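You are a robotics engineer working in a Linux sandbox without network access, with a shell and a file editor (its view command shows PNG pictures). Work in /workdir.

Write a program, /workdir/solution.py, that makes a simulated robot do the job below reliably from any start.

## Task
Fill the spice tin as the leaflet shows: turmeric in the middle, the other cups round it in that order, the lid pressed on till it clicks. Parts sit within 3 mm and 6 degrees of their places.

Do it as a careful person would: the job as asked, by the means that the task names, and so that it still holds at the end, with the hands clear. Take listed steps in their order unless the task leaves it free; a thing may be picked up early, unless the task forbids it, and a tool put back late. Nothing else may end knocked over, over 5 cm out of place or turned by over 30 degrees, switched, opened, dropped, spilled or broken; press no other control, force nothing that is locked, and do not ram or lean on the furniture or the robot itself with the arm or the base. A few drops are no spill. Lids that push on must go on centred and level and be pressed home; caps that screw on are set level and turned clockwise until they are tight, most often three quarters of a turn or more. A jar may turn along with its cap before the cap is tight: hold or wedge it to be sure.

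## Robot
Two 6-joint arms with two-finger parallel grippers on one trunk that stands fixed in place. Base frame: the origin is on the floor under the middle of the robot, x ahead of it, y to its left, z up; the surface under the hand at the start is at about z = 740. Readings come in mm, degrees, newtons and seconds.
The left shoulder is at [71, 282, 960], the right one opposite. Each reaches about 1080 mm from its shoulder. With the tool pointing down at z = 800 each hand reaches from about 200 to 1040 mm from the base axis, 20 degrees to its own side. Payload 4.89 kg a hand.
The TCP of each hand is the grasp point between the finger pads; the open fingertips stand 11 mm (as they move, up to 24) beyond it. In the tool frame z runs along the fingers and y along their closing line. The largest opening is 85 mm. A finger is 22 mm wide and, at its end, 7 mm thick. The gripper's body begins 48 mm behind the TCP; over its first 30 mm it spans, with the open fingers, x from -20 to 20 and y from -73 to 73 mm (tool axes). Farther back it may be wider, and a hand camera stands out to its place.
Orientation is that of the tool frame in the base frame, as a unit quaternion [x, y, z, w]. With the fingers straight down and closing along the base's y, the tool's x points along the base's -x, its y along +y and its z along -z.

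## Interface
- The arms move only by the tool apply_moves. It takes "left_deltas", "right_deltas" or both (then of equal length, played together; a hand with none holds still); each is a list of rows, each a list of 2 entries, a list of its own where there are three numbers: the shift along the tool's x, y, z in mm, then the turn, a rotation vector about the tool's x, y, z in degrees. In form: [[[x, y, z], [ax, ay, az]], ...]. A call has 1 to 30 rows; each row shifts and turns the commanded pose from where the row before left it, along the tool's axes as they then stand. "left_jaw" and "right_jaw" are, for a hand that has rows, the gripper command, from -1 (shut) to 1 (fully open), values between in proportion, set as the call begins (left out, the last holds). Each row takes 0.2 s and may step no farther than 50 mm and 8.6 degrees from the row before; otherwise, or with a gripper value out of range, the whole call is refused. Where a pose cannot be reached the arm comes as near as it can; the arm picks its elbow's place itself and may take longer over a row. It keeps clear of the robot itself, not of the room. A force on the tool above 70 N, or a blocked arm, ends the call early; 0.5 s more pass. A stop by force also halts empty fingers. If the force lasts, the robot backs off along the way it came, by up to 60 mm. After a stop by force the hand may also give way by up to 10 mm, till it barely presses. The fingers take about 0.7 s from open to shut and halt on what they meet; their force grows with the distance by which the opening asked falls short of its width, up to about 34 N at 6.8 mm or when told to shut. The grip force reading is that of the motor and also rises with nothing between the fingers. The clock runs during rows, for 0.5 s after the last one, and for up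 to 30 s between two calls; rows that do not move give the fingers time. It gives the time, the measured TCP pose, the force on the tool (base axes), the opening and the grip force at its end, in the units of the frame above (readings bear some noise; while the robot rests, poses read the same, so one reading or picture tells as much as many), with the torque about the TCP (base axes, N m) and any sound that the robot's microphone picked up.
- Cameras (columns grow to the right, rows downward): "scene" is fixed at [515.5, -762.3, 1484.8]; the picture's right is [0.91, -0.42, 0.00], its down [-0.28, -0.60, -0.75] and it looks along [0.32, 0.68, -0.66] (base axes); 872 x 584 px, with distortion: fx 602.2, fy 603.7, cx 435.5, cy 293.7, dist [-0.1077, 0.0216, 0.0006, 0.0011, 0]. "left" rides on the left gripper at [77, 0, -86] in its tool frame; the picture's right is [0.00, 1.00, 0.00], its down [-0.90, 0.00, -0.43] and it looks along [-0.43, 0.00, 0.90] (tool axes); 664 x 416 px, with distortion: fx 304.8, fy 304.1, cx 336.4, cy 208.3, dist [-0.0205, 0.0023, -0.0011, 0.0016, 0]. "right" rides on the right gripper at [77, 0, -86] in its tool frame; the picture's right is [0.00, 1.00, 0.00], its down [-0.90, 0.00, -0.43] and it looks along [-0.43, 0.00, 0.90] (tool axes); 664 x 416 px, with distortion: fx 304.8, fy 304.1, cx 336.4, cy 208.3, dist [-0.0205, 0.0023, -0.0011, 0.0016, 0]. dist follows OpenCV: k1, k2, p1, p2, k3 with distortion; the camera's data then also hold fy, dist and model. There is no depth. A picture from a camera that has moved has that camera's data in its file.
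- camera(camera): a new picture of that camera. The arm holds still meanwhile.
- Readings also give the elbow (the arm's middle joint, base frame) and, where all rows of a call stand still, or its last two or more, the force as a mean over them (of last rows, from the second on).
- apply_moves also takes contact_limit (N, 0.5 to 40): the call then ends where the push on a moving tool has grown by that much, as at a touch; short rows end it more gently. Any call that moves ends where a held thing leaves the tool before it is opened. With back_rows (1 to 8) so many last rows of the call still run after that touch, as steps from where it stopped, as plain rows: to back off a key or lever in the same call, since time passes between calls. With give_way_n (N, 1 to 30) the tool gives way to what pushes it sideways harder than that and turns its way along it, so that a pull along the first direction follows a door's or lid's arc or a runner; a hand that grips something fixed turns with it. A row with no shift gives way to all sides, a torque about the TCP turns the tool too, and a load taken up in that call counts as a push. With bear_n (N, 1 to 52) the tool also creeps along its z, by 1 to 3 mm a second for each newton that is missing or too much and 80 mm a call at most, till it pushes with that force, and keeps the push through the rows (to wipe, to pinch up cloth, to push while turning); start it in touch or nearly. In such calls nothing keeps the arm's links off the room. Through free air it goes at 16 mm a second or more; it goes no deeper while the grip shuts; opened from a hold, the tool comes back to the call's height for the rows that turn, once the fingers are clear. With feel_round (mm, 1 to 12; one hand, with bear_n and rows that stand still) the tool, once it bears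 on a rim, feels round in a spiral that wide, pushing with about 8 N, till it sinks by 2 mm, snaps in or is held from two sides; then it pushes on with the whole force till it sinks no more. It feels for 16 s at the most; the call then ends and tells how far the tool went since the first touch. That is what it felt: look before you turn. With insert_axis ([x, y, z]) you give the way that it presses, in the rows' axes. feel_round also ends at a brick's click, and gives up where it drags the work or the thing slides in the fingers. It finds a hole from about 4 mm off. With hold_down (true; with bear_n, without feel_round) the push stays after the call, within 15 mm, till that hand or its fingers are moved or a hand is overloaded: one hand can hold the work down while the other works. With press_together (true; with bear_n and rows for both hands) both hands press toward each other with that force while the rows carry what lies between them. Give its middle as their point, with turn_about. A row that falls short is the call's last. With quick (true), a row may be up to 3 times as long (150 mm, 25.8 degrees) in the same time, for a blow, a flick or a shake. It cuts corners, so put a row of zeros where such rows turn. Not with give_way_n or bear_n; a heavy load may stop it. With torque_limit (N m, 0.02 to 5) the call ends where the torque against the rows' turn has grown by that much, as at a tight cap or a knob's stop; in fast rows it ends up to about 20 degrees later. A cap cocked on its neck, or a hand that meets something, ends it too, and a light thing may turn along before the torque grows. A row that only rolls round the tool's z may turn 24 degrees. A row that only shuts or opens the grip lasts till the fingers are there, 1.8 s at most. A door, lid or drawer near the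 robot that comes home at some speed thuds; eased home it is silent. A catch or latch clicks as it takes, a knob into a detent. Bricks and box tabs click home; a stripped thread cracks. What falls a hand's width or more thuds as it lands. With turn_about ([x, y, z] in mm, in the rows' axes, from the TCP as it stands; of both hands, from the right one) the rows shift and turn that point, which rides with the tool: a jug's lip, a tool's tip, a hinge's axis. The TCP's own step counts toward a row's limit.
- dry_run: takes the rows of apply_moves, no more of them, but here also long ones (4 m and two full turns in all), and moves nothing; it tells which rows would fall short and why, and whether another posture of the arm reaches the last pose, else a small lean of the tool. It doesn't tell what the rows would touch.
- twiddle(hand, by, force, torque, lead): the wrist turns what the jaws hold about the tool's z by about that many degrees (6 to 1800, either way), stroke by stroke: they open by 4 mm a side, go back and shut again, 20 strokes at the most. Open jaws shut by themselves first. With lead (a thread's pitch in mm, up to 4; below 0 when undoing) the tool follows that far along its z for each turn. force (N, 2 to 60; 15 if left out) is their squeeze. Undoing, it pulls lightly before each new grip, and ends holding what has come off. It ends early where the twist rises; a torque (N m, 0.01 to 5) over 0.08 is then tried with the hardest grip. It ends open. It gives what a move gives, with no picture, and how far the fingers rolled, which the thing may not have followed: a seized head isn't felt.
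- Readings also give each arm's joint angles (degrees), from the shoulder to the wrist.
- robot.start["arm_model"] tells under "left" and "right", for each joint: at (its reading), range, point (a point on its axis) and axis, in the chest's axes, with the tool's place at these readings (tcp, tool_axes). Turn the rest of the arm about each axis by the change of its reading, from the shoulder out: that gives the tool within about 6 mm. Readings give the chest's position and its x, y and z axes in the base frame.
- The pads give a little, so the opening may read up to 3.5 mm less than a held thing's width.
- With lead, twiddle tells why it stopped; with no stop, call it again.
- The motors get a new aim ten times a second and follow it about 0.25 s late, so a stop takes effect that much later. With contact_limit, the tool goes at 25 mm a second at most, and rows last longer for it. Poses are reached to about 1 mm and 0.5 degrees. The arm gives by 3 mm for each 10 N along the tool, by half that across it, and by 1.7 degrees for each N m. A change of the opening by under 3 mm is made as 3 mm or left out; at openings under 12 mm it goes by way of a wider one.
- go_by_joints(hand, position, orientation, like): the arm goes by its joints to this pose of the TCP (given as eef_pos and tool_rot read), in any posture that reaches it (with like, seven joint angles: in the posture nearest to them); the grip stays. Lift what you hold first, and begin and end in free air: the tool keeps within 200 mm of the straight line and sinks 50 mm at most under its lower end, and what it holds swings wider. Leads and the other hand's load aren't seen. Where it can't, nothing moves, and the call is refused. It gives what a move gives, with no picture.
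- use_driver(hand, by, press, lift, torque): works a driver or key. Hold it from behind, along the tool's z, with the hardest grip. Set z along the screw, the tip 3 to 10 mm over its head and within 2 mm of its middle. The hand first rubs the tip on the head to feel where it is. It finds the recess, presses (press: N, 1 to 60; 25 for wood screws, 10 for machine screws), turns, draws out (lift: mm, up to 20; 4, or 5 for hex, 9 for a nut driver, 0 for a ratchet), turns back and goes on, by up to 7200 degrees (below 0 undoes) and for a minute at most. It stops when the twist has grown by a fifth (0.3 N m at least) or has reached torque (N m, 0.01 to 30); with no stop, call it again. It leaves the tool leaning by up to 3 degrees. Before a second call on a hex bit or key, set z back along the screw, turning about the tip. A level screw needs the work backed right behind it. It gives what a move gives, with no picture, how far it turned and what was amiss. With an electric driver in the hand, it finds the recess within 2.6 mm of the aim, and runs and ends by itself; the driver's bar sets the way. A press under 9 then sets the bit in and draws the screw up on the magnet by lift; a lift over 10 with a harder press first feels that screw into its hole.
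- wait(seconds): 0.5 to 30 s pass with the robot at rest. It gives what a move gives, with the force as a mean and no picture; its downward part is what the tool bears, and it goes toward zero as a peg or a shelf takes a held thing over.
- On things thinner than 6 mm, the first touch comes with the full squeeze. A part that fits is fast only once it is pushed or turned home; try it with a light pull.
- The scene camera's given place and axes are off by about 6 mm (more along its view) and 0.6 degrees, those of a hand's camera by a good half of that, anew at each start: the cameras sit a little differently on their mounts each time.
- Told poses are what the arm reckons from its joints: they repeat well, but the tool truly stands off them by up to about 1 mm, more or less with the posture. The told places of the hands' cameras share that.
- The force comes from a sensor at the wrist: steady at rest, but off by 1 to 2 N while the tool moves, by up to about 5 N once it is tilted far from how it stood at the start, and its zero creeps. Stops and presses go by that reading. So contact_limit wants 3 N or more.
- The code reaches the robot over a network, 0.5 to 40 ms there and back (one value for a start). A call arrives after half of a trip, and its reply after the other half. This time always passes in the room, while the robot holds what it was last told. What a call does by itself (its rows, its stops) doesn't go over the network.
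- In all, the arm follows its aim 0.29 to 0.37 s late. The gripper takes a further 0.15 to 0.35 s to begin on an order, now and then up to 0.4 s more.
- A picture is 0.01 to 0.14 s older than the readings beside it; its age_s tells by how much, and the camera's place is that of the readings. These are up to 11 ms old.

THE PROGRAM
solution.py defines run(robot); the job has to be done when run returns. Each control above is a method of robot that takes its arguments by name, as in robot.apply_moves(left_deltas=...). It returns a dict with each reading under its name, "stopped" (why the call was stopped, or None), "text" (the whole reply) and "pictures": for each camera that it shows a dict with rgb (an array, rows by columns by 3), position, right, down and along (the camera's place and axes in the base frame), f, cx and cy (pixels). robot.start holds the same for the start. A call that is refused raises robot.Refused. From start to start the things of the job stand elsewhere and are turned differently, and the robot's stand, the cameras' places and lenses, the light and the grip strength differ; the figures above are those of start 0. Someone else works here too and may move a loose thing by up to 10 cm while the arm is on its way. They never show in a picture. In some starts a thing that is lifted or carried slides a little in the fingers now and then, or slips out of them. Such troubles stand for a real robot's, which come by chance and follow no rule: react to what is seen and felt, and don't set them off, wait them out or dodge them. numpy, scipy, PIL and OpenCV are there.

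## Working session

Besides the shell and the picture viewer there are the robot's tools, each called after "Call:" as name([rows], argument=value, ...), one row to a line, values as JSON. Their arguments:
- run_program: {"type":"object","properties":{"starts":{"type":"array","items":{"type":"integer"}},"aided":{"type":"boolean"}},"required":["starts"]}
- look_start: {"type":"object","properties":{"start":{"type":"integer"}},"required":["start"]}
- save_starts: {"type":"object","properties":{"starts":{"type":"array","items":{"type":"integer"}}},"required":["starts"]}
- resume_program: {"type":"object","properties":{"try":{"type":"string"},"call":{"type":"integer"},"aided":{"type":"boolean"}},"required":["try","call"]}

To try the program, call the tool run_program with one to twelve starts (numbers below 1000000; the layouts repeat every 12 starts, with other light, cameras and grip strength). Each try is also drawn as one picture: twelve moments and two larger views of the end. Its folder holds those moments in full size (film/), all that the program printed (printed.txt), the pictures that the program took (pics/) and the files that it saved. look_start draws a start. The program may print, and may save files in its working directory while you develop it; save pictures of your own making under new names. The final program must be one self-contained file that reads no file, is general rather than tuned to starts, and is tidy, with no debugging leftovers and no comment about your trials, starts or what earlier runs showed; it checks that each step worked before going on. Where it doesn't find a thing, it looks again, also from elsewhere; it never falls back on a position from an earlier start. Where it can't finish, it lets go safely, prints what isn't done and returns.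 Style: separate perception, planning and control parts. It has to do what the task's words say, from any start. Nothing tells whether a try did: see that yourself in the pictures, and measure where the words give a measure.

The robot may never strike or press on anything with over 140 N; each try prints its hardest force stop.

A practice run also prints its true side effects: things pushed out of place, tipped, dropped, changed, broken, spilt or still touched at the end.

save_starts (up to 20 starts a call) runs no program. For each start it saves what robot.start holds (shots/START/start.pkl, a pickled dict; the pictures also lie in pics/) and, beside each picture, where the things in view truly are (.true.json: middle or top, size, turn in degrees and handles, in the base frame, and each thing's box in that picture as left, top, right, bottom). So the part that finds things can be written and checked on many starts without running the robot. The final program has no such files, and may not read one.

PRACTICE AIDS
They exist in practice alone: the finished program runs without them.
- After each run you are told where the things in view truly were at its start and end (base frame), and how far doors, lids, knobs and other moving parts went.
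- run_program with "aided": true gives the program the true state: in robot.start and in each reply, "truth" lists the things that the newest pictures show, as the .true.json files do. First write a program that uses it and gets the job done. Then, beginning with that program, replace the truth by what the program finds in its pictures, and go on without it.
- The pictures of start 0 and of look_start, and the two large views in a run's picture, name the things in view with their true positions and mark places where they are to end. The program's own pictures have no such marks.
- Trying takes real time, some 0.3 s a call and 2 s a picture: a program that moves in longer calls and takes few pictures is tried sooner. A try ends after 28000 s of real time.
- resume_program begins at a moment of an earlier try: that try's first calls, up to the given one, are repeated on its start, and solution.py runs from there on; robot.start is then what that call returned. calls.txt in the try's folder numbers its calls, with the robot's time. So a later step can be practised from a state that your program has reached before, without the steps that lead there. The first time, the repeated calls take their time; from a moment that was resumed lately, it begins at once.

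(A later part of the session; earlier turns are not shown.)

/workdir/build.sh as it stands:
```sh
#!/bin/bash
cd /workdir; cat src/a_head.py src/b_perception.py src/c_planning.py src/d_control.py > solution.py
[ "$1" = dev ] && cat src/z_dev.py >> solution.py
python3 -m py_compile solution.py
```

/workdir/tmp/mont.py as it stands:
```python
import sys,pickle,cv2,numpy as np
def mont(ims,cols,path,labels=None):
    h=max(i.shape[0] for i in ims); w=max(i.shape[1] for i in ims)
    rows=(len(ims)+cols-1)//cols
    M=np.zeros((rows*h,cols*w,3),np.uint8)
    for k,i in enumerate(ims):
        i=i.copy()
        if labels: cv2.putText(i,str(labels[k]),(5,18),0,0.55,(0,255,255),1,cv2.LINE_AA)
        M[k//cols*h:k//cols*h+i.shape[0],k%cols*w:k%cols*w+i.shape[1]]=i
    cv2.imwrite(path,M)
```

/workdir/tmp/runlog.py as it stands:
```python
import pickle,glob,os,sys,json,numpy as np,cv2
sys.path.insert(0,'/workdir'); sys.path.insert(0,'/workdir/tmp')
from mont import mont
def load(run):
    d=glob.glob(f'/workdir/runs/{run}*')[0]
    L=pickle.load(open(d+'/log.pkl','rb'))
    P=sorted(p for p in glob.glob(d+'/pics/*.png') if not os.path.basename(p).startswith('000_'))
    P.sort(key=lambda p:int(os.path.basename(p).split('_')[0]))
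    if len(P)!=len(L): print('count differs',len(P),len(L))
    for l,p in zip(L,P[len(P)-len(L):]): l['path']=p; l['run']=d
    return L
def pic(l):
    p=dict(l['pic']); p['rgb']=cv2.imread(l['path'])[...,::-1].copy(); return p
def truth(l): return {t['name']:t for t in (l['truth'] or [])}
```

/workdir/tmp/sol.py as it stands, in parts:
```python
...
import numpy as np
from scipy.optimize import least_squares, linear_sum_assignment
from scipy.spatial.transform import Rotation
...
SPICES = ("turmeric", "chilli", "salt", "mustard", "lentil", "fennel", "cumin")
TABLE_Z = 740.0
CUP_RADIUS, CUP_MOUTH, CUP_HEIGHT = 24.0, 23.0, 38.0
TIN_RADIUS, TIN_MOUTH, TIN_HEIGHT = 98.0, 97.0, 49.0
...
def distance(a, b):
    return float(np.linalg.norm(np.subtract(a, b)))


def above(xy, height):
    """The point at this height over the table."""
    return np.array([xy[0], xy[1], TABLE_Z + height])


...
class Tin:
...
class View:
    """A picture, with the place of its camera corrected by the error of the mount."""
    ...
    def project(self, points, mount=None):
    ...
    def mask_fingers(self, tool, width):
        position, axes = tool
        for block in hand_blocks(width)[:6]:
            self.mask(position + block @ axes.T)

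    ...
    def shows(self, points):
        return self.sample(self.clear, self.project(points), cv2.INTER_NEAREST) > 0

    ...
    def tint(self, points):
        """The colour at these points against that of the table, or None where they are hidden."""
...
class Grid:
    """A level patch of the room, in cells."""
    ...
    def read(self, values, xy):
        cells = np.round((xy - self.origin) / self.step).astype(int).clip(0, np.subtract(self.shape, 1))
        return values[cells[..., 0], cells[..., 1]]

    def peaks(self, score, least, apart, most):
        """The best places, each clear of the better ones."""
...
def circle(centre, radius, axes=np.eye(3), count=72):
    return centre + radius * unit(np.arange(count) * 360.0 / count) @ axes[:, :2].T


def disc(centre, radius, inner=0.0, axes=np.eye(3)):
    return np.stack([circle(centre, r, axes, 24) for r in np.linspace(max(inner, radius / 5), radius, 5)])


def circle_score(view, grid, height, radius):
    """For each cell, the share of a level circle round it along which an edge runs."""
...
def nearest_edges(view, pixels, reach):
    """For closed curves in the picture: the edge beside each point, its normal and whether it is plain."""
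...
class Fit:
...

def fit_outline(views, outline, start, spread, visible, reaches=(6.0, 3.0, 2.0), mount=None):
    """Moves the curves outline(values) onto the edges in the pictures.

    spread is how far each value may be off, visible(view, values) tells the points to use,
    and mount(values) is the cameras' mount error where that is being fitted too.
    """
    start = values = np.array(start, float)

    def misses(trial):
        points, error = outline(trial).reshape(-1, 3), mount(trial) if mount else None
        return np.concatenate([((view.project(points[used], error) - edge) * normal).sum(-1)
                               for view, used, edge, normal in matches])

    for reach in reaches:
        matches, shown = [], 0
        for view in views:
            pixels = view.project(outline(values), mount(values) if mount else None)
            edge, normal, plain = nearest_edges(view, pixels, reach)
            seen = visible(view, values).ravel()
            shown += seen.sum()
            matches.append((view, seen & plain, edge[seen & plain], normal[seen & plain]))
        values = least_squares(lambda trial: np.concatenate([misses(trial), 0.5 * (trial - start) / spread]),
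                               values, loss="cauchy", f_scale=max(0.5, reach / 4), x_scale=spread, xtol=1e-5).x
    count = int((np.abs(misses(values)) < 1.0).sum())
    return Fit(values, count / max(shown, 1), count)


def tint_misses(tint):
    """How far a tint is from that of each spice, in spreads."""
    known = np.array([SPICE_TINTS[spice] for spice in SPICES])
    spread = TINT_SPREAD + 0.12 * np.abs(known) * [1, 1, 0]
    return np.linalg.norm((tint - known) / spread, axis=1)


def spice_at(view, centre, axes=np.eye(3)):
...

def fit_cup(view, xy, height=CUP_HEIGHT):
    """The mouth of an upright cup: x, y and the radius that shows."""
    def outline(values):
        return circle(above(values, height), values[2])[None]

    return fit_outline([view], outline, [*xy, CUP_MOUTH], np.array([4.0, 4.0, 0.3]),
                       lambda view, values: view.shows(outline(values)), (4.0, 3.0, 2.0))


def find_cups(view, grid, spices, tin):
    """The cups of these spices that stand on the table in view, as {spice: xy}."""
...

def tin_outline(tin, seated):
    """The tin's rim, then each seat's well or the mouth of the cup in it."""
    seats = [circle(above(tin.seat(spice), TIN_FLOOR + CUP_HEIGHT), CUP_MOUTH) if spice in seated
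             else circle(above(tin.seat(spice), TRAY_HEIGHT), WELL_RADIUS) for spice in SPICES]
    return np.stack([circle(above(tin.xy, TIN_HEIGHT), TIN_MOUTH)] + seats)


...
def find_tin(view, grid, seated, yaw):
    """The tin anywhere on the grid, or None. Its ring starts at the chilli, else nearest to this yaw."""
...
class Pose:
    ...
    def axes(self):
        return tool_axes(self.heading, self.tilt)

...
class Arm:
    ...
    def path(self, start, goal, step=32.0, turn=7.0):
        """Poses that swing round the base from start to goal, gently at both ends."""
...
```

View /workdir/tmp/a.png

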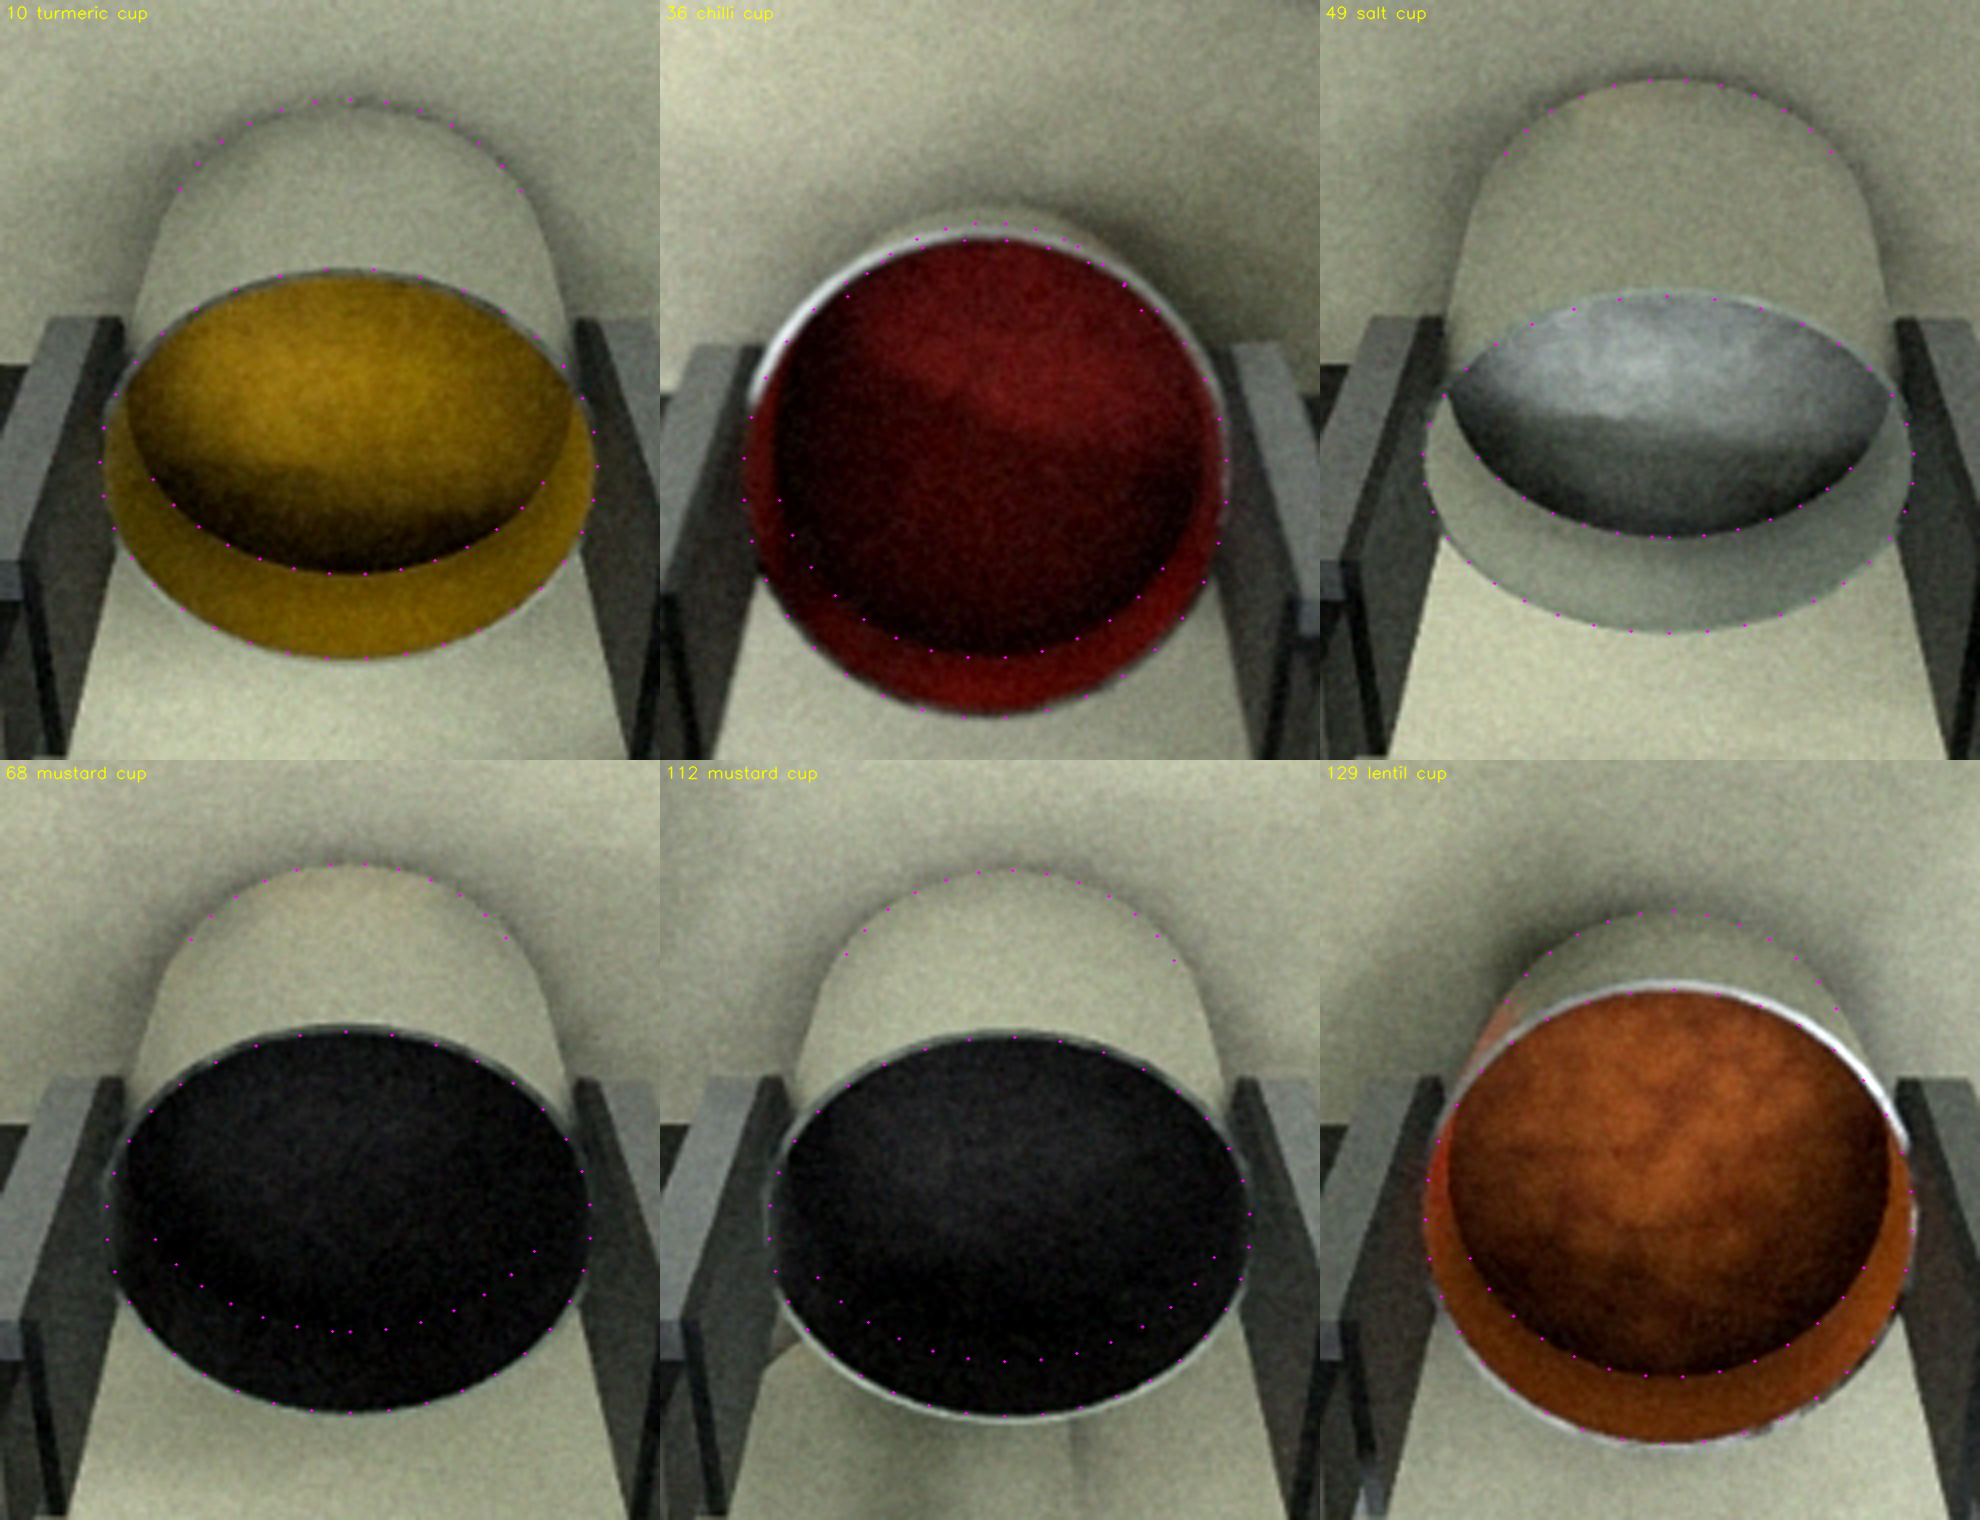

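```bash
cd /workdir && python3 - <<'E'
import sys; sys.path.insert(0,'/workdir/tmp')
from runlog import *
import sol as S
np.set_printoptions(precision=2,suppress=True,linewidth=200)
L=load('006')
for i,l in enumerate(L[:75]):
    if l['tool'] is None: continue
    pos,ax=l['tool']; p=l['pic']
    A=np.array([p['right'],p['down'],p['along']])@ax
    if i<16 or 34<i<56 or i>66: print(i,l['cam'],l['who'][-2],ax.T@(np.array(p['position'])-pos), np.degrees(A[2]), p.get('age_s'))
print(L[10]['pic'].keys())
E
```

```text
1 right calibrate [ 77.23  -0.43 -86.13] [-24.62  -0.01  51.74] 0.017
2 right calibrate [ 77.14   0.67 -86.1 ] [-24.6   -0.06  51.75] 0.035
3 right calibrate [ 76.75  -0.53 -86.04] [-24.64   0.02  51.72] 0.014
6 left calibrate [ 77.04  -0.96 -86.  ] [-24.73   0.07  51.68] 0.022
7 left calibrate [ 77.55  -0.29 -86.1 ] [-24.66   0.02  51.72] 0.04
8 left calibrate [ 76.38  -0.39 -85.82] [-24.64   0.04  51.72] 0.029
9 left pick [ 76.93  -0.86 -85.8 ] [-24.75   0.03  51.68] 0.049
10 left first_hold [ 77.06  -0.57 -86.1 ] [-24.74  -0.02  51.68] 0.041
11 left sight_held [ 76.7   -0.39 -86.26] [-24.63  -0.    51.73] 0.039
12 left sight_held [ 77.    -0.95 -85.79] [-24.75   0.06  51.67] 0.03
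13 left sight_held [ 76.81  -0.88 -86.09] [-24.75   0.04  51.68] 0.043
14 left sight_held [ 77.06  -0.76 -85.99] [-24.75   0.04  51.68] 0.046
15 left sight_held [ 77.09  -0.98 -85.89] [-24.74   0.07  51.68] 0.025
35 right pick [ 76.03   0.26 -86.22] [-24.61  -0.04  51.74] 0.019
36 right first_hold [ 76.04   0.44 -86.44] [-24.58  -0.02  51.75] 0.039
38 right pick [ 77.02  -0.54 -86.39] [-24.68   0.06  51.71] 0.041
39 right first_hold [ 77.44  -0.32 -86.37] [-24.72  -0.01  51.69] 0.018
40 right sight_held [ 77.46  -0.71 -86.6 ] [-24.7   -0.01  51.7 ] 0.034
41 right sight_held [ 77.55  -0.28 -86.23] [-24.75   0.04  51.67] 0.025
42 right sight_held [ 77.24  -0.46 -86.32] [-24.74   0.03  51.68] 0.025
43 right seat_cup [ 77.22  -0.77 -86.31] [-24.66   0.03  51.71] 0.032
45 left pick [ 77.11  -0.71 -86.14] [-24.7    0.07  51.7 ] 0.041
46 left first_hold [ 77.07  -0.71 -86.31] [-24.65   0.01  51.72] 0.018
48 left pick [ 77.03  -0.93 -85.81] [-24.74   0.15  51.68] 0.024
49 left first_hold [ 77.3   -0.63 -86.05] [-24.73   0.1   51.68] 0.05
51 left pick [ 77.04  -0.64 -86.1 ] [-24.66   0.03  51.72] 0.024
52 left first_hold [ 77.14  -0.94 -86.11] [-24.69  -0.01  51.7 ] 0.044
53 left sight_held [ 75.88  -0.74 -85.96] [-24.68   0.09  51.71] 0.02
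54 left sight_held [ 76.06  -0.57 -86.01] [-24.67   0.11  51.71] 0.032
55 left sight_held [ 75.94  -0.32 -85.93] [-24.68   0.03  51.71] 0.019
67 left pick [ 76.8   -0.92 -86.1 ] [-24.68  -0.01  51.7 ] 0.051
68 left first_hold [ 77.5   -0.89 -86.1 ] [-24.71   0.08  51.7 ] 0.031
69 left sight_held [ 76.03   0.04 -85.8 ] [-24.6    0.08  51.75] 0.034
70 left sight_held [ 75.83   0.15 -86.09] [-24.62   0.08  51.74] 0.021
71 left sight_held [ 75.84   0.01 -85.79] [-24.62   0.08  51.74] 0.044
72 left sight_held [ 76.09   0.32 -86.09] [-24.6    0.07  51.74] 0.023
73 left sight_held [ 75.61  -0.01 -86.13] [-24.54   0.11  51.77] 0.025
74 left sight_held [ 76.27   0.06 -85.99] [-24.63   0.05  51.73] 0.041
dict_keys(['position', 'right', 'down', 'along', 'f', 'cx', 'cy', 'fy', 'dist', 'model', 'age_s'])
```

```bash
cd /workdir && cat > tmp/h2.py <<'E'
import sys; sys.path.insert(0,'/workdir/tmp')
from runlog import *
import sol as S
np.set_printoptions(precision=2,suppress=True,linewidth=200)
L=load('006')
ims=[];lab=[]
for i,l in enumerate(L):
    if l['who'][-2]=='pick':
        v=S.View(pic(l),l['mount'],l['table']); v.mask_fingers(l['tool'],l['width'])
        tin=S.Tin(*l['world']['tin']); pos,ax=l['tool']
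        c=S.find_cups(v,S.Grid(pos[:2],170.,1.5),S.SPICES,tin)
        T=truth(l)
        print(i,{k:(c[k]-T[k+' cup']['centre'][:2]).round(1).tolist() if k+' cup' in T else 'X' for k in c})
        im=np.clip(cv2.imread(l['path'])*1.5,0,255).astype(np.uint8)
        for k in c: cv2.polylines(im,[np.round(v.project(S.circle(S.above(c[k],38),23))*16).astype(np.int32)],True,(255,0,255),1,cv2.LINE_AA,4)
        ims.append(im);lab.append(i)
sel=[lab.index(i) for i in (9,35,38,45,48,51)]
mont([ims[i] for i in sel],3,'tmp/a.png',[lab[i] for i in sel])
E
python3 tmp/h2.py
```

```text
9 {'turmeric': [-0.4, -0.5]}
28 {'turmeric': [-1.3, -1.0], 'salt': [-0.4, -1.8]}
35 {'chilli': [0.7, -1.0], 'cumin': [346.7, -298.6], 'salt': [299.7, -279.2]}
38 {'chilli': [0.5, 0.1], 'lentil': [-2.1, -3.2], 'cumin': [307.0, -294.6], 'salt': [255.9, -341.9]}
45 {'salt': [-0.9, -0.7], 'mustard': [-0.5, -2.6], 'cumin': [-3.1, 0.5]}
48 {'cumin': [-2.9, 0.6], 'salt': [-16.1, 0.4], 'mustard': [-0.1, -2.5]}
51 {'cumin': [-3.1, 0.6], 'salt': [-16.1, -1.0], 'mustard': [-0.6, -2.5], 'fennel': [0.9, -1.1]}
67 {'mustard': [-0.7, -0.8], 'fennel': [0.5, 0.1], 'salt': [32.2, 421.3]}
86 {'mustard': [-0.7, -0.8], 'fennel': [0.4, 0.2], 'salt': [33.1, 420.4]}
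105 {'mustard': [-0.7, -0.3], 'fennel': [0.4, 0.4], 'salt': [34.8, 422.1]}
108 {'mustard': [-0.5, -1.2], 'lentil': [-2.1, -0.9], 'fennel': [0.7, 0.2], 'salt': [32.7, 408.9]}
111 {'mustard': [-1.3, -0.5], 'lentil': [-0.3, -2.2], 'cumin': [15.7, -0.3]}
128 {'lentil': [0.6, -0.5], 'salt': [270.0, 178.9]}
134 {'fennel': [-1.2, -1.3]}
153 {'fennel': [-0.2, -1.2]}
172 {'fennel': [-0.3, -1.3]}
178 {'cumin': [-1.1, -0.6]}
197 {'cumin': [-1.3, -0.6]}
200 {'cumin': [-1.0, -0.6]}
207 {'salt': [41.1, -316.0], 'mustard': [131.7, -273.4]}
```

View /workdir/tmp/a.png

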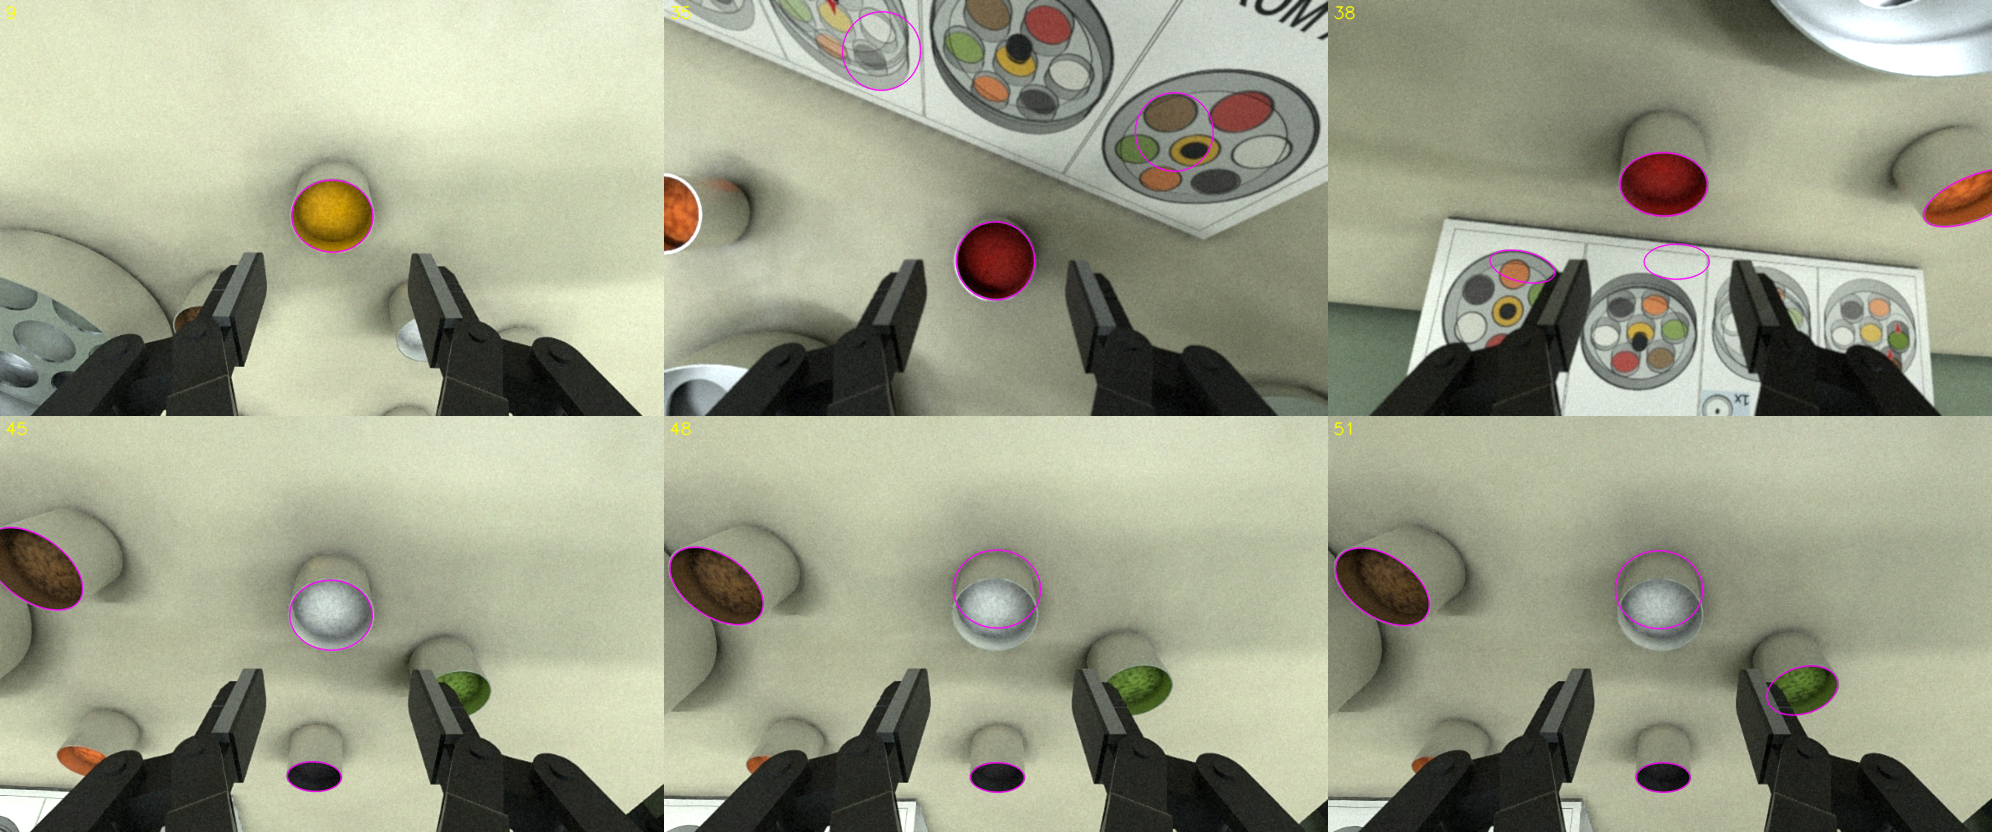

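```bash
cd /workdir && cat tmp/cam.py | head -30; cat tmp/t2.py; python3 - <<'E'
import sys; sys.path.insert(0,'tmp')
from cam import *
for i in range(20):
    t=truth(i)
    print(i,t['spice tin']['centre'],t['spice tin']['yaw'],t['spice tin lid']['centre'][:2],[ (k[:3],*map(int,v['centre'][:2])) for k,v in t.items() if 'cup' in k])
E
```

```text
import numpy as np, cv2, pickle, json
def R_of(p): return np.array([p['right'],p['down'],p['along']],float)
def proj(p,P):
    P=np.atleast_2d(np.asarray(P,float))
    q=(P-np.asarray(p['position']))@R_of(p).T
    x=q[:,0]/q[:,2]; y=q[:,1]/q[:,2]
    k1,k2,p1,p2,k3=p['dist']
    r2=x*x+y*y; g=1+k1*r2+k2*r2**2+k3*r2**3
    xd=x*g+2*p1*x*y+p2*(r2+2*x*x); yd=y*g+p1*(r2+2*y*y)+2*p2*x*y
    return np.stack([p['f']*xd+p['cx'],p['fy']*yd+p['cy']],1)
def ortho(p,c,z,half,res):
    n=int(2*half/res)
    a=(np.arange(n)-n/2+0.5)*res
    X=c[0]-a[:,None]+0*a[None,:]; Y=c[1]-a[None,:]+0*a[:,None]
    uv=proj(p,np.stack([X.ravel(),Y.ravel(),np.full(n*n,z)],1)).astype(np.float32)
    return cv2.remap(p['rgb'],uv[:,0].reshape(n,n),uv[:,1].reshape(n,n),cv2.INTER_CUBIC)
def truth(i):
    T={}
    for c in ['scene','left','right']:
        for t in json.load(open(f'/workdir/shots/{i}/pics/000_{c}.true.json'))['things']: T[t['name']]=t
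    return T
def start(i): return pickle.load(open(f'/workdir/shots/{i}/start.pkl','rb'))
import sys,time; sys.path.insert(0,'tmp')
from cam import start,truth
exec(open('src/a_head.py').read()+open('src/b_perception.py').read())
np.set_printoptions(precision=1,suppress=True,linewidth=200)
import glob
for i in sorted(int(d.split('/')[1]) for d in glob.glob('shots/*')):
    s=start(i);T=truth(i); t0=time.time()
    v=View(s['pictures']['scene'],np.zeros(6)); g=Grid(WORK_CENTRE,WORK_HALF,2.0)
    tin=find_tin(v,g,[],0.0)
    if tin is None: print(i,'NO TIN'); continue
    off=tin.xy-T['spice tin']['centre'][:2]
    lid=find_lid(v,g); cups=find_cups(v,g,SPICES,tin)
    print(i,off,round(wrap(tin.yaw-T['spice tin']['yaw']-90,60),1),'lid',None if lid is None else round(distance(lid-off,T['spice tin lid']['centre'][:2]),1),
      [round(distance(cups[k]-off,T[k+' cup']['centre'][:2]),1) if k in cups else k for k in SPICES],round(time.time()-t0,1))
0 [898.0, -80.0, 764.0] -90.0 [726.0, -352.0] [('tur', 613, 19), ('chi', 1081, 190), ('sal', 822, 225), ('mus', 757, 300), ('len', 742, -92), ('fen', 905, 185), ('cum', 728, 231)]
1 [801.0, 5.0, 764.0] -88.0 [907.0, -331.0] [('tur', 691, 251), ('chi', 1008, -78), ('sal', 792, 313), ('mus', 954, 308), ('len', 950, 117), ('fen', 849, 400), ('cum', 775, 157)]
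2 [790.0, -45.0, 764.0] 178.0 [761.0, -315.0] [('tur', 723, 122), ('chi', 850, 406), ('sal', 924, 293), ('mus', 878, 174), ('len', 1017, -18), ('fen', 1050, 94), ('cum', 770, 250)]
3 [855.0, -62.0, 764.0] -88.0 [794.0, -371.0] [('tur', 708, 219), ('chi', 997, 83), ('sal', 807, 375), ('mus', 950, 316), ('len', 803, 85), ('fen', 807, 172), ('cum', 888, 123)]
4 [858.0, 84.0, 764.0] -98.0 [886.0, -223.0] [('tur', 655, 93), ('chi', 655, 304), ('sal', 909, 276), ('mus', 801, 318), ('len', 1020, 324), ('fen', 880, 417), ('cum', 628, 200)]
5 [774.0, 4.0, 764.0] -89.0 [710.0, -308.0] [('tur', 661, 231), ('chi', 925, -88), ('sal', 965, 149), ('mus', 771, 166), ('len', 643, 342), ('fen', 862, 264), ('cum', 873, 450)]
6 [835.0, 0.0, 764.0] -90.0 [754.0, -251.0] [('tur', 812, 220), ('chi', 982, 23), ('sal', 980, 186), ('mus', 673, -25), ('len', 655, 79), ('fen', 927, 338), ('cum', 686, 225)]
7 [874.0, 20.0, 764.0] -92.0 [904.0, -273.0] [('tur', 929, 198), ('chi', 715, 372), ('sal', 1004, 356), ('mus', 768, 274), ('len', 922, 298), ('fen', 844, 295), ('cum', 1022, -43)]
8 [868.0, -38.0, 764.0] -72.0 [773.0, -356.0] [('tur', 648, 181), ('chi', 699, 367), ('sal', 938, 290), ('mus', 694, 55), ('len', 753, 254), ('fen', 966, 396), ('cum', 738, 179)]
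9 [661.0, 106.0, 764.0] -161.0 [802.0, -265.0] [('tur', 884, 322), ('chi', 977, 385), ('sal', 780, 364), ('mus', 848, 181), ('len', 619, 276), ('fen', 1010, 113), ('cum', 951, 197)]
10 [839.0, 113.0, 764.0] -89.0 [850.0, -176.0] [('tur', 741, 363), ('chi', 577, 144), ('sal', 835, 394), ('mus', 1024, 441), ('len', 1057, 365), ('fen', 941, 398), ('cum', 910, 288)]
11 [754.0, -51.0, 764.0] -86.0 [851.0, -307.0] [('tur', 807, 188), ('chi', 629, 264), ('sal', 953, 330), ('mus', 738, 293), ('len', 980, 221), ('fen', 695, 151), ('cum', 944, 59)]
12 [898.0, -80.0, 764.0] -90.0 [726.0, -352.0] [('tur', 613, 19), ('chi', 1081, 190), ('sal', 822, 225), ('mus', 757, 300), ('len', 742, -92), ('fen', 905, 185), ('cum', 728, 231)]
13 [801.0, 5.0, 764.0] -88.0 [907.0, -331.0] [('tur', 691, 251), ('chi', 1008, -78), ('sal', 792, 313), ('mus', 954, 308), ('len', 950, 117), ('fen', 849, 400), ('cum', 775, 157)]
14 [790.0, -45.0, 764.0] 178.0 [761.0, -315.0] [('tur', 723, 122), ('chi', 850, 406), ('sal', 924, 293), ('mus', 878, 174), ('len', 1017, -18), ('fen', 1050, 94), ('cum', 770, 250)]
15 [855.0, -62.0, 764.0] -88.0 [794.0, -371.0] [('tur', 708, 219), ('chi', 997, 83), ('sal', 807, 375), ('mus', 950, 316), ('len', 803, 85), ('fen', 807, 172), ('cum', 888, 123)]
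16 [858.0, 84.0, 764.0] -98.0 [886.0, -224.0] [('tur', 656, 93), ('chi', 655, 304), ('sal', 909, 276), ('mus', 801, 318), ('len', 1020, 324), ('fen', 880, 417), ('cum', 628, 199)]
17 [774.0, 4.0, 764.0] -89.0 [710.0, -308.0] [('tur', 661, 231), ('chi', 925, -88), ('sal', 965, 149), ('mus', 771, 166), ('len', 644, 341), ('fen', 863, 264), ('cum', 873, 449)]
18 [835.0, 0.0, 764.0] -90.0 [754.0, -251.0] [('tur', 812, 220), ('chi', 982, 23), ('sal', 980, 186), ('mus', 673, -25), ('len', 655, 79), ('fen', 927, 338), ('cum', 686, 225)]
19 [874.0, 20.0, 764.0] -92.0 [904.0, -273.0] [('tur', 929, 198), ('chi', 715, 372), ('sal', 1004, 356), ('mus', 768, 274), ('len', 922, 298), ('fen', 844, 295), ('cum', 1022, -43)]
```

View /workdir/start0/pics/000_scene.png

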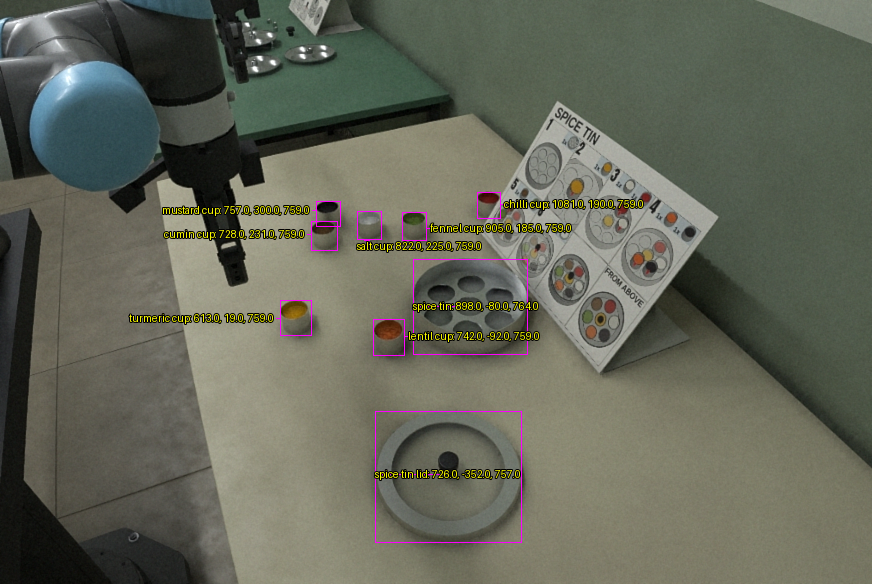

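```bash
cd /workdir && cp -r src src_v1 && python3 - <<'E'
import re
p='src/b_perception.py'; s=open(p).read()
old=s[s.index("def fit_outline("):s.index("def tint_misses(")]
new='''def fit_outline(views, outline, start, spread, visible, reaches=(6.0, 3.0, 2.0), mount=None):
    """Moves the curves outline(values) onto the edges in the pictures.

    spread is how far each value may be off, visible(view, values) tells the points to use,
    and mount(values) is the cameras' mount error where that is being fitted too.
    """
    start = values = np.array(start, float)

    def misses(trial):
        points, error = outline(trial).reshape(-1, 3), mount(trial) if mount else None
        return np.concatenate([((view.project(points[used], error) - edge) * normal).sum(-1)
                               for view, used, edge, normal in matches])

    for reach in reaches:
        matches, shown = [], 0
        for view in views:
            pixels = view.project(outline(values), mount(values) if mount else None)
            edge, normal, plain = nearest_edges(view, pixels, reach)
            seen = visible(view, values).ravel()
            shown += seen.sum()
            matches.append((view, seen & plain, edge[seen & plain], normal[seen & plain]))
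        miss, stiffness = misses(values), 0.1 + shown / 100.0
        slopes = np.stack([(misses(values + 0.01 * step) - miss) / 0.01 for step in np.diag(spread)], axis=1)
        change = np.zeros(len(values))
        for scale in np.geomspace(reach, max(0.5, reach / 4), 8):
            weighted = slopes.T / (1.0 + ((miss + slopes @ change) / scale) ** 2)
            change = -np.linalg.solve(weighted @ slopes + stiffness * np.eye(len(values)),
                                      weighted @ miss + stiffness * (values - start) / spread)
        values = values + change * spread
    count = int((np.abs(misses(values)) < 1.2).sum())
    return Fit(values, count / max(shown, 1), count)


'''
s=s.replace(old,new)
old=s[s.index("def fit_cup("):s.index("def tin_outline(")]
new='''def cup_outline(foot, axes=np.eye(3), mouth=CUP_MOUTH):
    """A cup's rim, the line of its spice and its lower edge."""
    return np.stack([circle(foot + height * axes[:, 2], radius, axes) for height, radius in
                     ((CUP_HEIGHT, mouth), (SPICE_HEIGHT, CUP_MOUTH), (0.0, CUP_MOUTH))])


def cup_visible(view, foot, axes=np.eye(3)):
    """Which points of a cup's outline the cup itself doesn't hide."""
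    points = cup_outline(np.zeros(3))
    ray = (view.position - foot) @ axes - points
    across = points[..., :2] + ray[..., :2] * (CUP_HEIGHT - points[..., 2:]) / np.maximum(ray[..., 2:], 1.0)
    facing = (ray[2, :, :2] * points[2, :, :2]).sum(-1) / CUP_MOUTH / np.linalg.norm(ray[2], axis=-1)
    return np.stack([np.ones(len(facing), bool), np.linalg.norm(across[1], axis=-1) < CUP_MOUTH - 2.5, facing > 0.12])


def fit_cup(view, xy, height=0.0):
    """An upright cup with its foot at this height: x, y and the radius at which its mouth shows."""
    def outline(values):
        return cup_outline(above(values, height), mouth=values[2])

    return fit_outline([view], outline, [*xy, CUP_MOUTH + 0.2], np.array([4.0, 4.0, 0.3]),
                       lambda view, values: cup_visible(view, above(values, height)) & view.shows(outline(values)),
                       (4.0, 3.0, 2.0))


def find_cups(view, grid, spices, tin):
    """The cups of these spices that stand on the table in view, as {spice: xy}."""
    rim = circle_score(view, grid, CUP_HEIGHT, CUP_MOUTH + 0.3)
    score = rim + 0.6 * sum(circle_score(view, grid, height, CUP_MOUTH) for height in (SPICE_HEIGHT, 0.0))
    places, costs = [], []
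    for xy in grid.peaks(score, 0.3, 20.0, 40):
        inside = view.tint(disc(above(xy, CUP_HEIGHT), 0.75 * CUP_MOUTH))
        around = view.tint(disc(above(xy, CUP_HEIGHT), 42.0, 30.0))
        if inside is None or around is None or distance(xy, tin.xy) < TIN_RADIUS + 15.0:
            continue
        off_table = np.linalg.norm(around / [0.06, 0.06, 0.4])
        if off_table < 2.5 and np.linalg.norm((inside - around) / [0.06, 0.06, 0.4]) > 0.9:
            places.append(xy)
            costs.append(tint_misses(inside) + 4.0 * (0.6 - grid.read(rim, xy)) + 0.5 * off_table)
    if not places:
        return {}
    costs = np.minimum(costs, 4.5)
    found = {SPICES[j]: places[i] for i, j in zip(*linear_sum_assignment(costs)) if costs[i, j] < 4.5}
    return {spice: fit_cup(view, xy).values[:2] for spice, xy in found.items() if spice in spices}


'''
s=s.replace(old,new)
open(p,'w').write(s)
p='src/a_head.py'; s=open(p).read()
s=s.replace("CUP_RADIUS, CUP_MOUTH, CUP_HEIGHT = 24.0, 23.0, 38.0","CUP_RADIUS, CUP_MOUTH, CUP_HEIGHT, SPICE_HEIGHT = 24.0, 23.0, 38.0, 26.4").replace("least_squares, ","")
open(p,'w').write(s)
E
./build.sh && cp solution.py tmp/sol.py && cat > tmp/c1.py <<'E'
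# candidate features, true vs false
import sys; sys.path.insert(0,'/workdir/tmp')
from runlog import *
import sol as S, cam
np.set_printoptions(precision=2,suppress=True,linewidth=200)
def cands(v,grid,T,off,tag):
    rim=S.circle_score(v,grid,38,23.3); sp=S.circle_score(v,grid,26.4,23); ft=S.circle_score(v,grid,0,23)
    score=rim+0.6*(sp+ft); out=[]
    for xy in grid.peaks(score,0.3,20.,40):
        ins=v.tint(S.disc(S.above(xy,38),17)); ar=v.tint(S.disc(S.above(xy,38),42,30))
        if ins is None or ar is None or S.distance(xy-off,T['spice tin']['centre'][:2])<113: continue
        f=S.fit_cup(v,xy)
        nm=[k[:-4] for k,t in T.items() if 'cup' in k and S.distance(f.values[:2]-off,t['centre'][:2])<10]
        ot=np.linalg.norm(ar/[.06,.06,.4]); df=np.linalg.norm((ins-ar)/[.06,.06,.4]); m=S.tint_misses(ins)
        out.append((tag,nm[0] if nm else '-',float(grid.read(rim,xy)),float(grid.read(score,xy)),f.support,f.count,ot,df,S.SPICES[m.argmin()],m.min(),ins))
    return out
R=[]
L=load('006'); T={}
for i,l in enumerate(L):
    T.update(truth(l))
    if l['who'][-2]=='pick':
        v=S.View(pic(l),l['mount'],l['table']); v.mask_fingers(l['tool'],l['width'])
        R+=cands(v,S.Grid(l['tool'][0][:2],170.,1.5),T,np.zeros(2),f'h{i}')
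for i in range(20):
    s=cam.start(i);T=cam.truth(i); v=S.View(s['pictures']['scene'],np.zeros(6)); g=S.Grid(S.WORK_CENTRE,S.WORK_HALF,2.0)
    tin=S.find_tin(v,g,[],0.); R+=cands(v,g,T,tin.xy-T['spice tin']['centre'][:2],f's{i}')
pickle.dump(R,open('tmp/c1.pkl','wb'))
for kind in 'hs':
    print('TRUE',kind)
    for n in S.SPICES:
        A=np.array([r[2:8]+(r[9],) for r in R if r[0][0]==kind and r[1]==n])
        print(n,len(A),'min',A.min(0),'max',A.max(0))
    print('FALSE',kind)
    F=sorted([r for r in R if r[0][0]==kind and r[1]=='-' and r[6]<3 and r[9]<4],key=lambda r:-r[4])
    for r in F[:14]: print(r[0],np.array(r[2:8]),r[8],round(r[9],1))
E
python3 tmp/c1.py
```

```text
TRUE h
turmeric 2 min [  0.83   1.56   0.88 107.     0.42  27.39   0.54] max [  0.85   1.61   0.92 114.     0.51  27.42   0.62]
chilli 2 min [ 0.75  1.16  0.73 90.    0.41 19.24  0.71] max [ 0.9   1.58  0.95 93.    0.74 19.92  0.84]
salt 3 min [  0.5    1.12   0.83 104.     0.26   2.18   0.26] max [  0.56   1.17   0.9  114.     0.43   2.37   0.28]
mustard 8 min [ 0.58  0.85  0.75 91.    0.28  3.74  0.2 ] max [  0.95   1.5    0.8  101.     0.78   4.64   0.74]
lentil 4 min [ 0.35  0.59  0.8  71.    0.16 13.77  0.44] max [  0.88   1.43   1.   120.     0.67  15.66   1.25]
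fennel 8 min [ 0.29  0.56  0.63 47.    0.21 11.71  0.33] max [  0.86   1.51   0.93 110.     0.52  12.61   0.5 ]
cumin 6 min [ 0.56  0.82  0.75 82.    0.29  6.33  0.13] max [  0.9    1.39   0.81 102.     0.43   6.99   0.51]
FALSE h
h35 [ 0.12  0.34  0.67 48.    0.62  0.42] salt 0.5
h111 [ 0.31  0.66  0.63 26.    0.43  6.8 ] cumin 0.4
h38 [ 0.15  0.4   0.61 49.    1.14  9.44] lentil 2.6
h51 [ 0.52  0.59  0.57 70.    0.22  1.64] salt 0.8
h45 [ 0.41  0.37  0.56 52.    0.24  0.45] salt 1.3
h38 [ 0.26  0.34  0.56 69.    1.21  7.56] cumin 2.7
h45 [ 0.49  0.55  0.53 65.    0.21  1.53] salt 0.6
h9 [ 0.42  0.46  0.53 62.    0.59 22.47] turmeric 1.6
h35 [ 0.24  0.47  0.53 67.    1.04  0.24] salt 0.6
h48 [ 0.51  0.58  0.52 64.    0.18  1.45] salt 0.5
h128 [ 0.27  0.32  0.52 66.    1.46  0.65] salt 0.8
h128 [ 0.18  0.34  0.51 66.    0.9   9.97] fennel 1.0
h108 [ 0.31  0.69  0.5  54.    0.63  6.14] fennel 2.2
h128 [ 0.13  0.33  0.48 62.    1.68  3.71] salt 2.2
TRUE s
turmeric 20 min [ 0.61  1.3   0.71 55.    0.01 23.57  0.26] max [  0.94   2.01   1.   118.     0.74  28.08   0.71]
chilli 20 min [ 0.84  1.19  0.7  86.    0.12 17.45  0.13] max [  0.97   1.91   0.94 119.     0.75  20.07   0.92]
salt 19 min [ 0.61  1.09  0.69 77.    0.14  1.92  0.15] max [  0.86   1.59   0.96 123.     0.87   2.31   0.84]
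mustard 20 min [ 0.8   0.99  0.78 72.    0.07  3.62  0.12] max [  0.96   2.02   1.   114.     0.81   4.64   0.99]
lentil 20 min [ 0.82  1.21  0.71 72.    0.06 13.24  0.09] max [  0.95   1.95   1.   118.     0.86  14.52   0.75]
fennel 20 min [ 0.79  1.26  0.69 81.    0.08 10.59  0.05] max [  0.94   1.75   0.96 123.     0.81  12.12   0.79]
cumin 20 min [ 0.81  1.18  0.75 72.    0.06  5.76  0.08] max [  0.96   2.06   1.   127.     0.79   6.99   0.57]
FALSE s
s10 [ 0.48  0.59  0.83 86.    0.54  1.51] salt 0.1
s5 [  0.3    0.61   0.82 105.     1.72   1.44] salt 1.6
s12 [  0.39   0.77   0.82 104.     1.73   1.25] salt 0.9
s5 [  0.47   0.87   0.81 104.     1.7    0.32] salt 1.0
s5 [ 0.5   1.04  0.81 58.    0.22  4.3 ] cumin 2.2
s10 [  0.47   0.67   0.8  102.     1.63   2.15] salt 2.0
s10 [  0.31   0.62   0.8  101.     1.47   0.56] salt 0.9
s9 [  0.36   0.67   0.79 100.     1.39   1.06] salt 0.8
s12 [  0.33   0.65   0.79 100.     1.98   0.08] salt 0.8
s14 [  0.43   0.68   0.79 100.     1.5    0.37] salt 0.5
s8 [ 0.38  0.74  0.79 99.    1.66  0.97] salt 0.4
s17 [ 0.37  0.66  0.78 99.    1.87  0.08] salt 0.5
s3 [ 0.46  0.64  0.78 98.    1.55  0.37] salt 0.8
s11 [ 0.41  0.75  0.78 97.    1.63  0.74] salt 0.3
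```

```bash
cd /workdir && python3 - <<'E'
import sys; sys.path.insert(0,'/workdir/tmp')
from runlog import *
import sol as S, cam
R=pickle.load(open('tmp/c1.pkl','rb'))
ims=[]
for i in range(20):
    if not any(r[0]==f's{i}' and r[1]=='salt' for r in R):
        print('missing',i); s=cam.start(i);T=cam.truth(i); v=S.View(s['pictures']['scene'],np.zeros(6))
        u=v.project(np.array(T['salt cup']['centre'],float)[None])[0].astype(int)
        ims.append(cv2.resize(s['pictures']['scene']['rgb'][u[1]-60:u[1]+60,u[0]-80:u[0]+80,::-1],None,fx=6,fy=6,interpolation=cv2.INTER_CUBIC))
        for r in R:
            if r[0]==f's{i}' and r[3]>0.6: print(r[1],np.round(r[2:8],2),r[8],round(r[9],1))
mont(ims,2,'tmp/a.png')
E
```

```text
missing 10
turmeric [ 0.86  1.92  0.96 79.    0.2  24.13] turmeric 0.6
chilli [ 0.88  1.72  0.81 89.    0.22 19.44] chilli 0.4
cumin [8.70e-01 1.57e+00 7.80e-01 9.10e+01 8.00e-02 6.20e+00] cumin 0.3
mustard [  0.87   1.56   0.86 105.     0.18   3.93] mustard 0.2
lentil [  0.87   1.54   0.83 103.     0.17  13.65] lentil 0.3
fennel [ 0.89  1.48  0.73 86.    0.15 10.9 ] fennel 0.3
- [ 0.6   1.24  0.71 77.    0.21  2.09] salt 0.4
- [ 0.5   0.83  0.71 89.    1.79  0.32] salt 0.6
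- [ 0.4   0.82  0.72 91.    1.66  1.45] salt 0.8
- [ 0.38  0.82  0.57 41.    0.56  3.58] mustard 1.9
- [ 0.39  0.79  0.67 86.    1.47  0.56] salt 0.5
- [ 0.44  0.76  0.46 58.    0.42  3.16] mustard 1.6
- [ 0.48  0.72  0.66 84.    1.55  0.53] salt 0.4
- [ 0.29  0.71  0.59 76.    1.73  2.51] salt 1.5
- [ 0.5   0.71  0.77 98.    1.41  3.87] salt 2.5
- [ 0.36  0.71  0.47 60.    0.37  3.49] mustard 1.2
- [ 0.33  0.67  0.25 18.    0.4   0.19] salt 0.9
- [  0.47   0.67   0.8  102.     1.63   2.15] salt 2.0
- [ 0.3   0.65  0.64 80.    1.63  2.88] salt 1.7
- [ 0.42  0.65  0.62 79.    0.34  2.27] salt 1.2
- [ 0.51  0.65  0.73 94.    1.78  3.63] salt 2.1
- [  0.31   0.62   0.8  101.     1.47   0.56] salt 0.9
```

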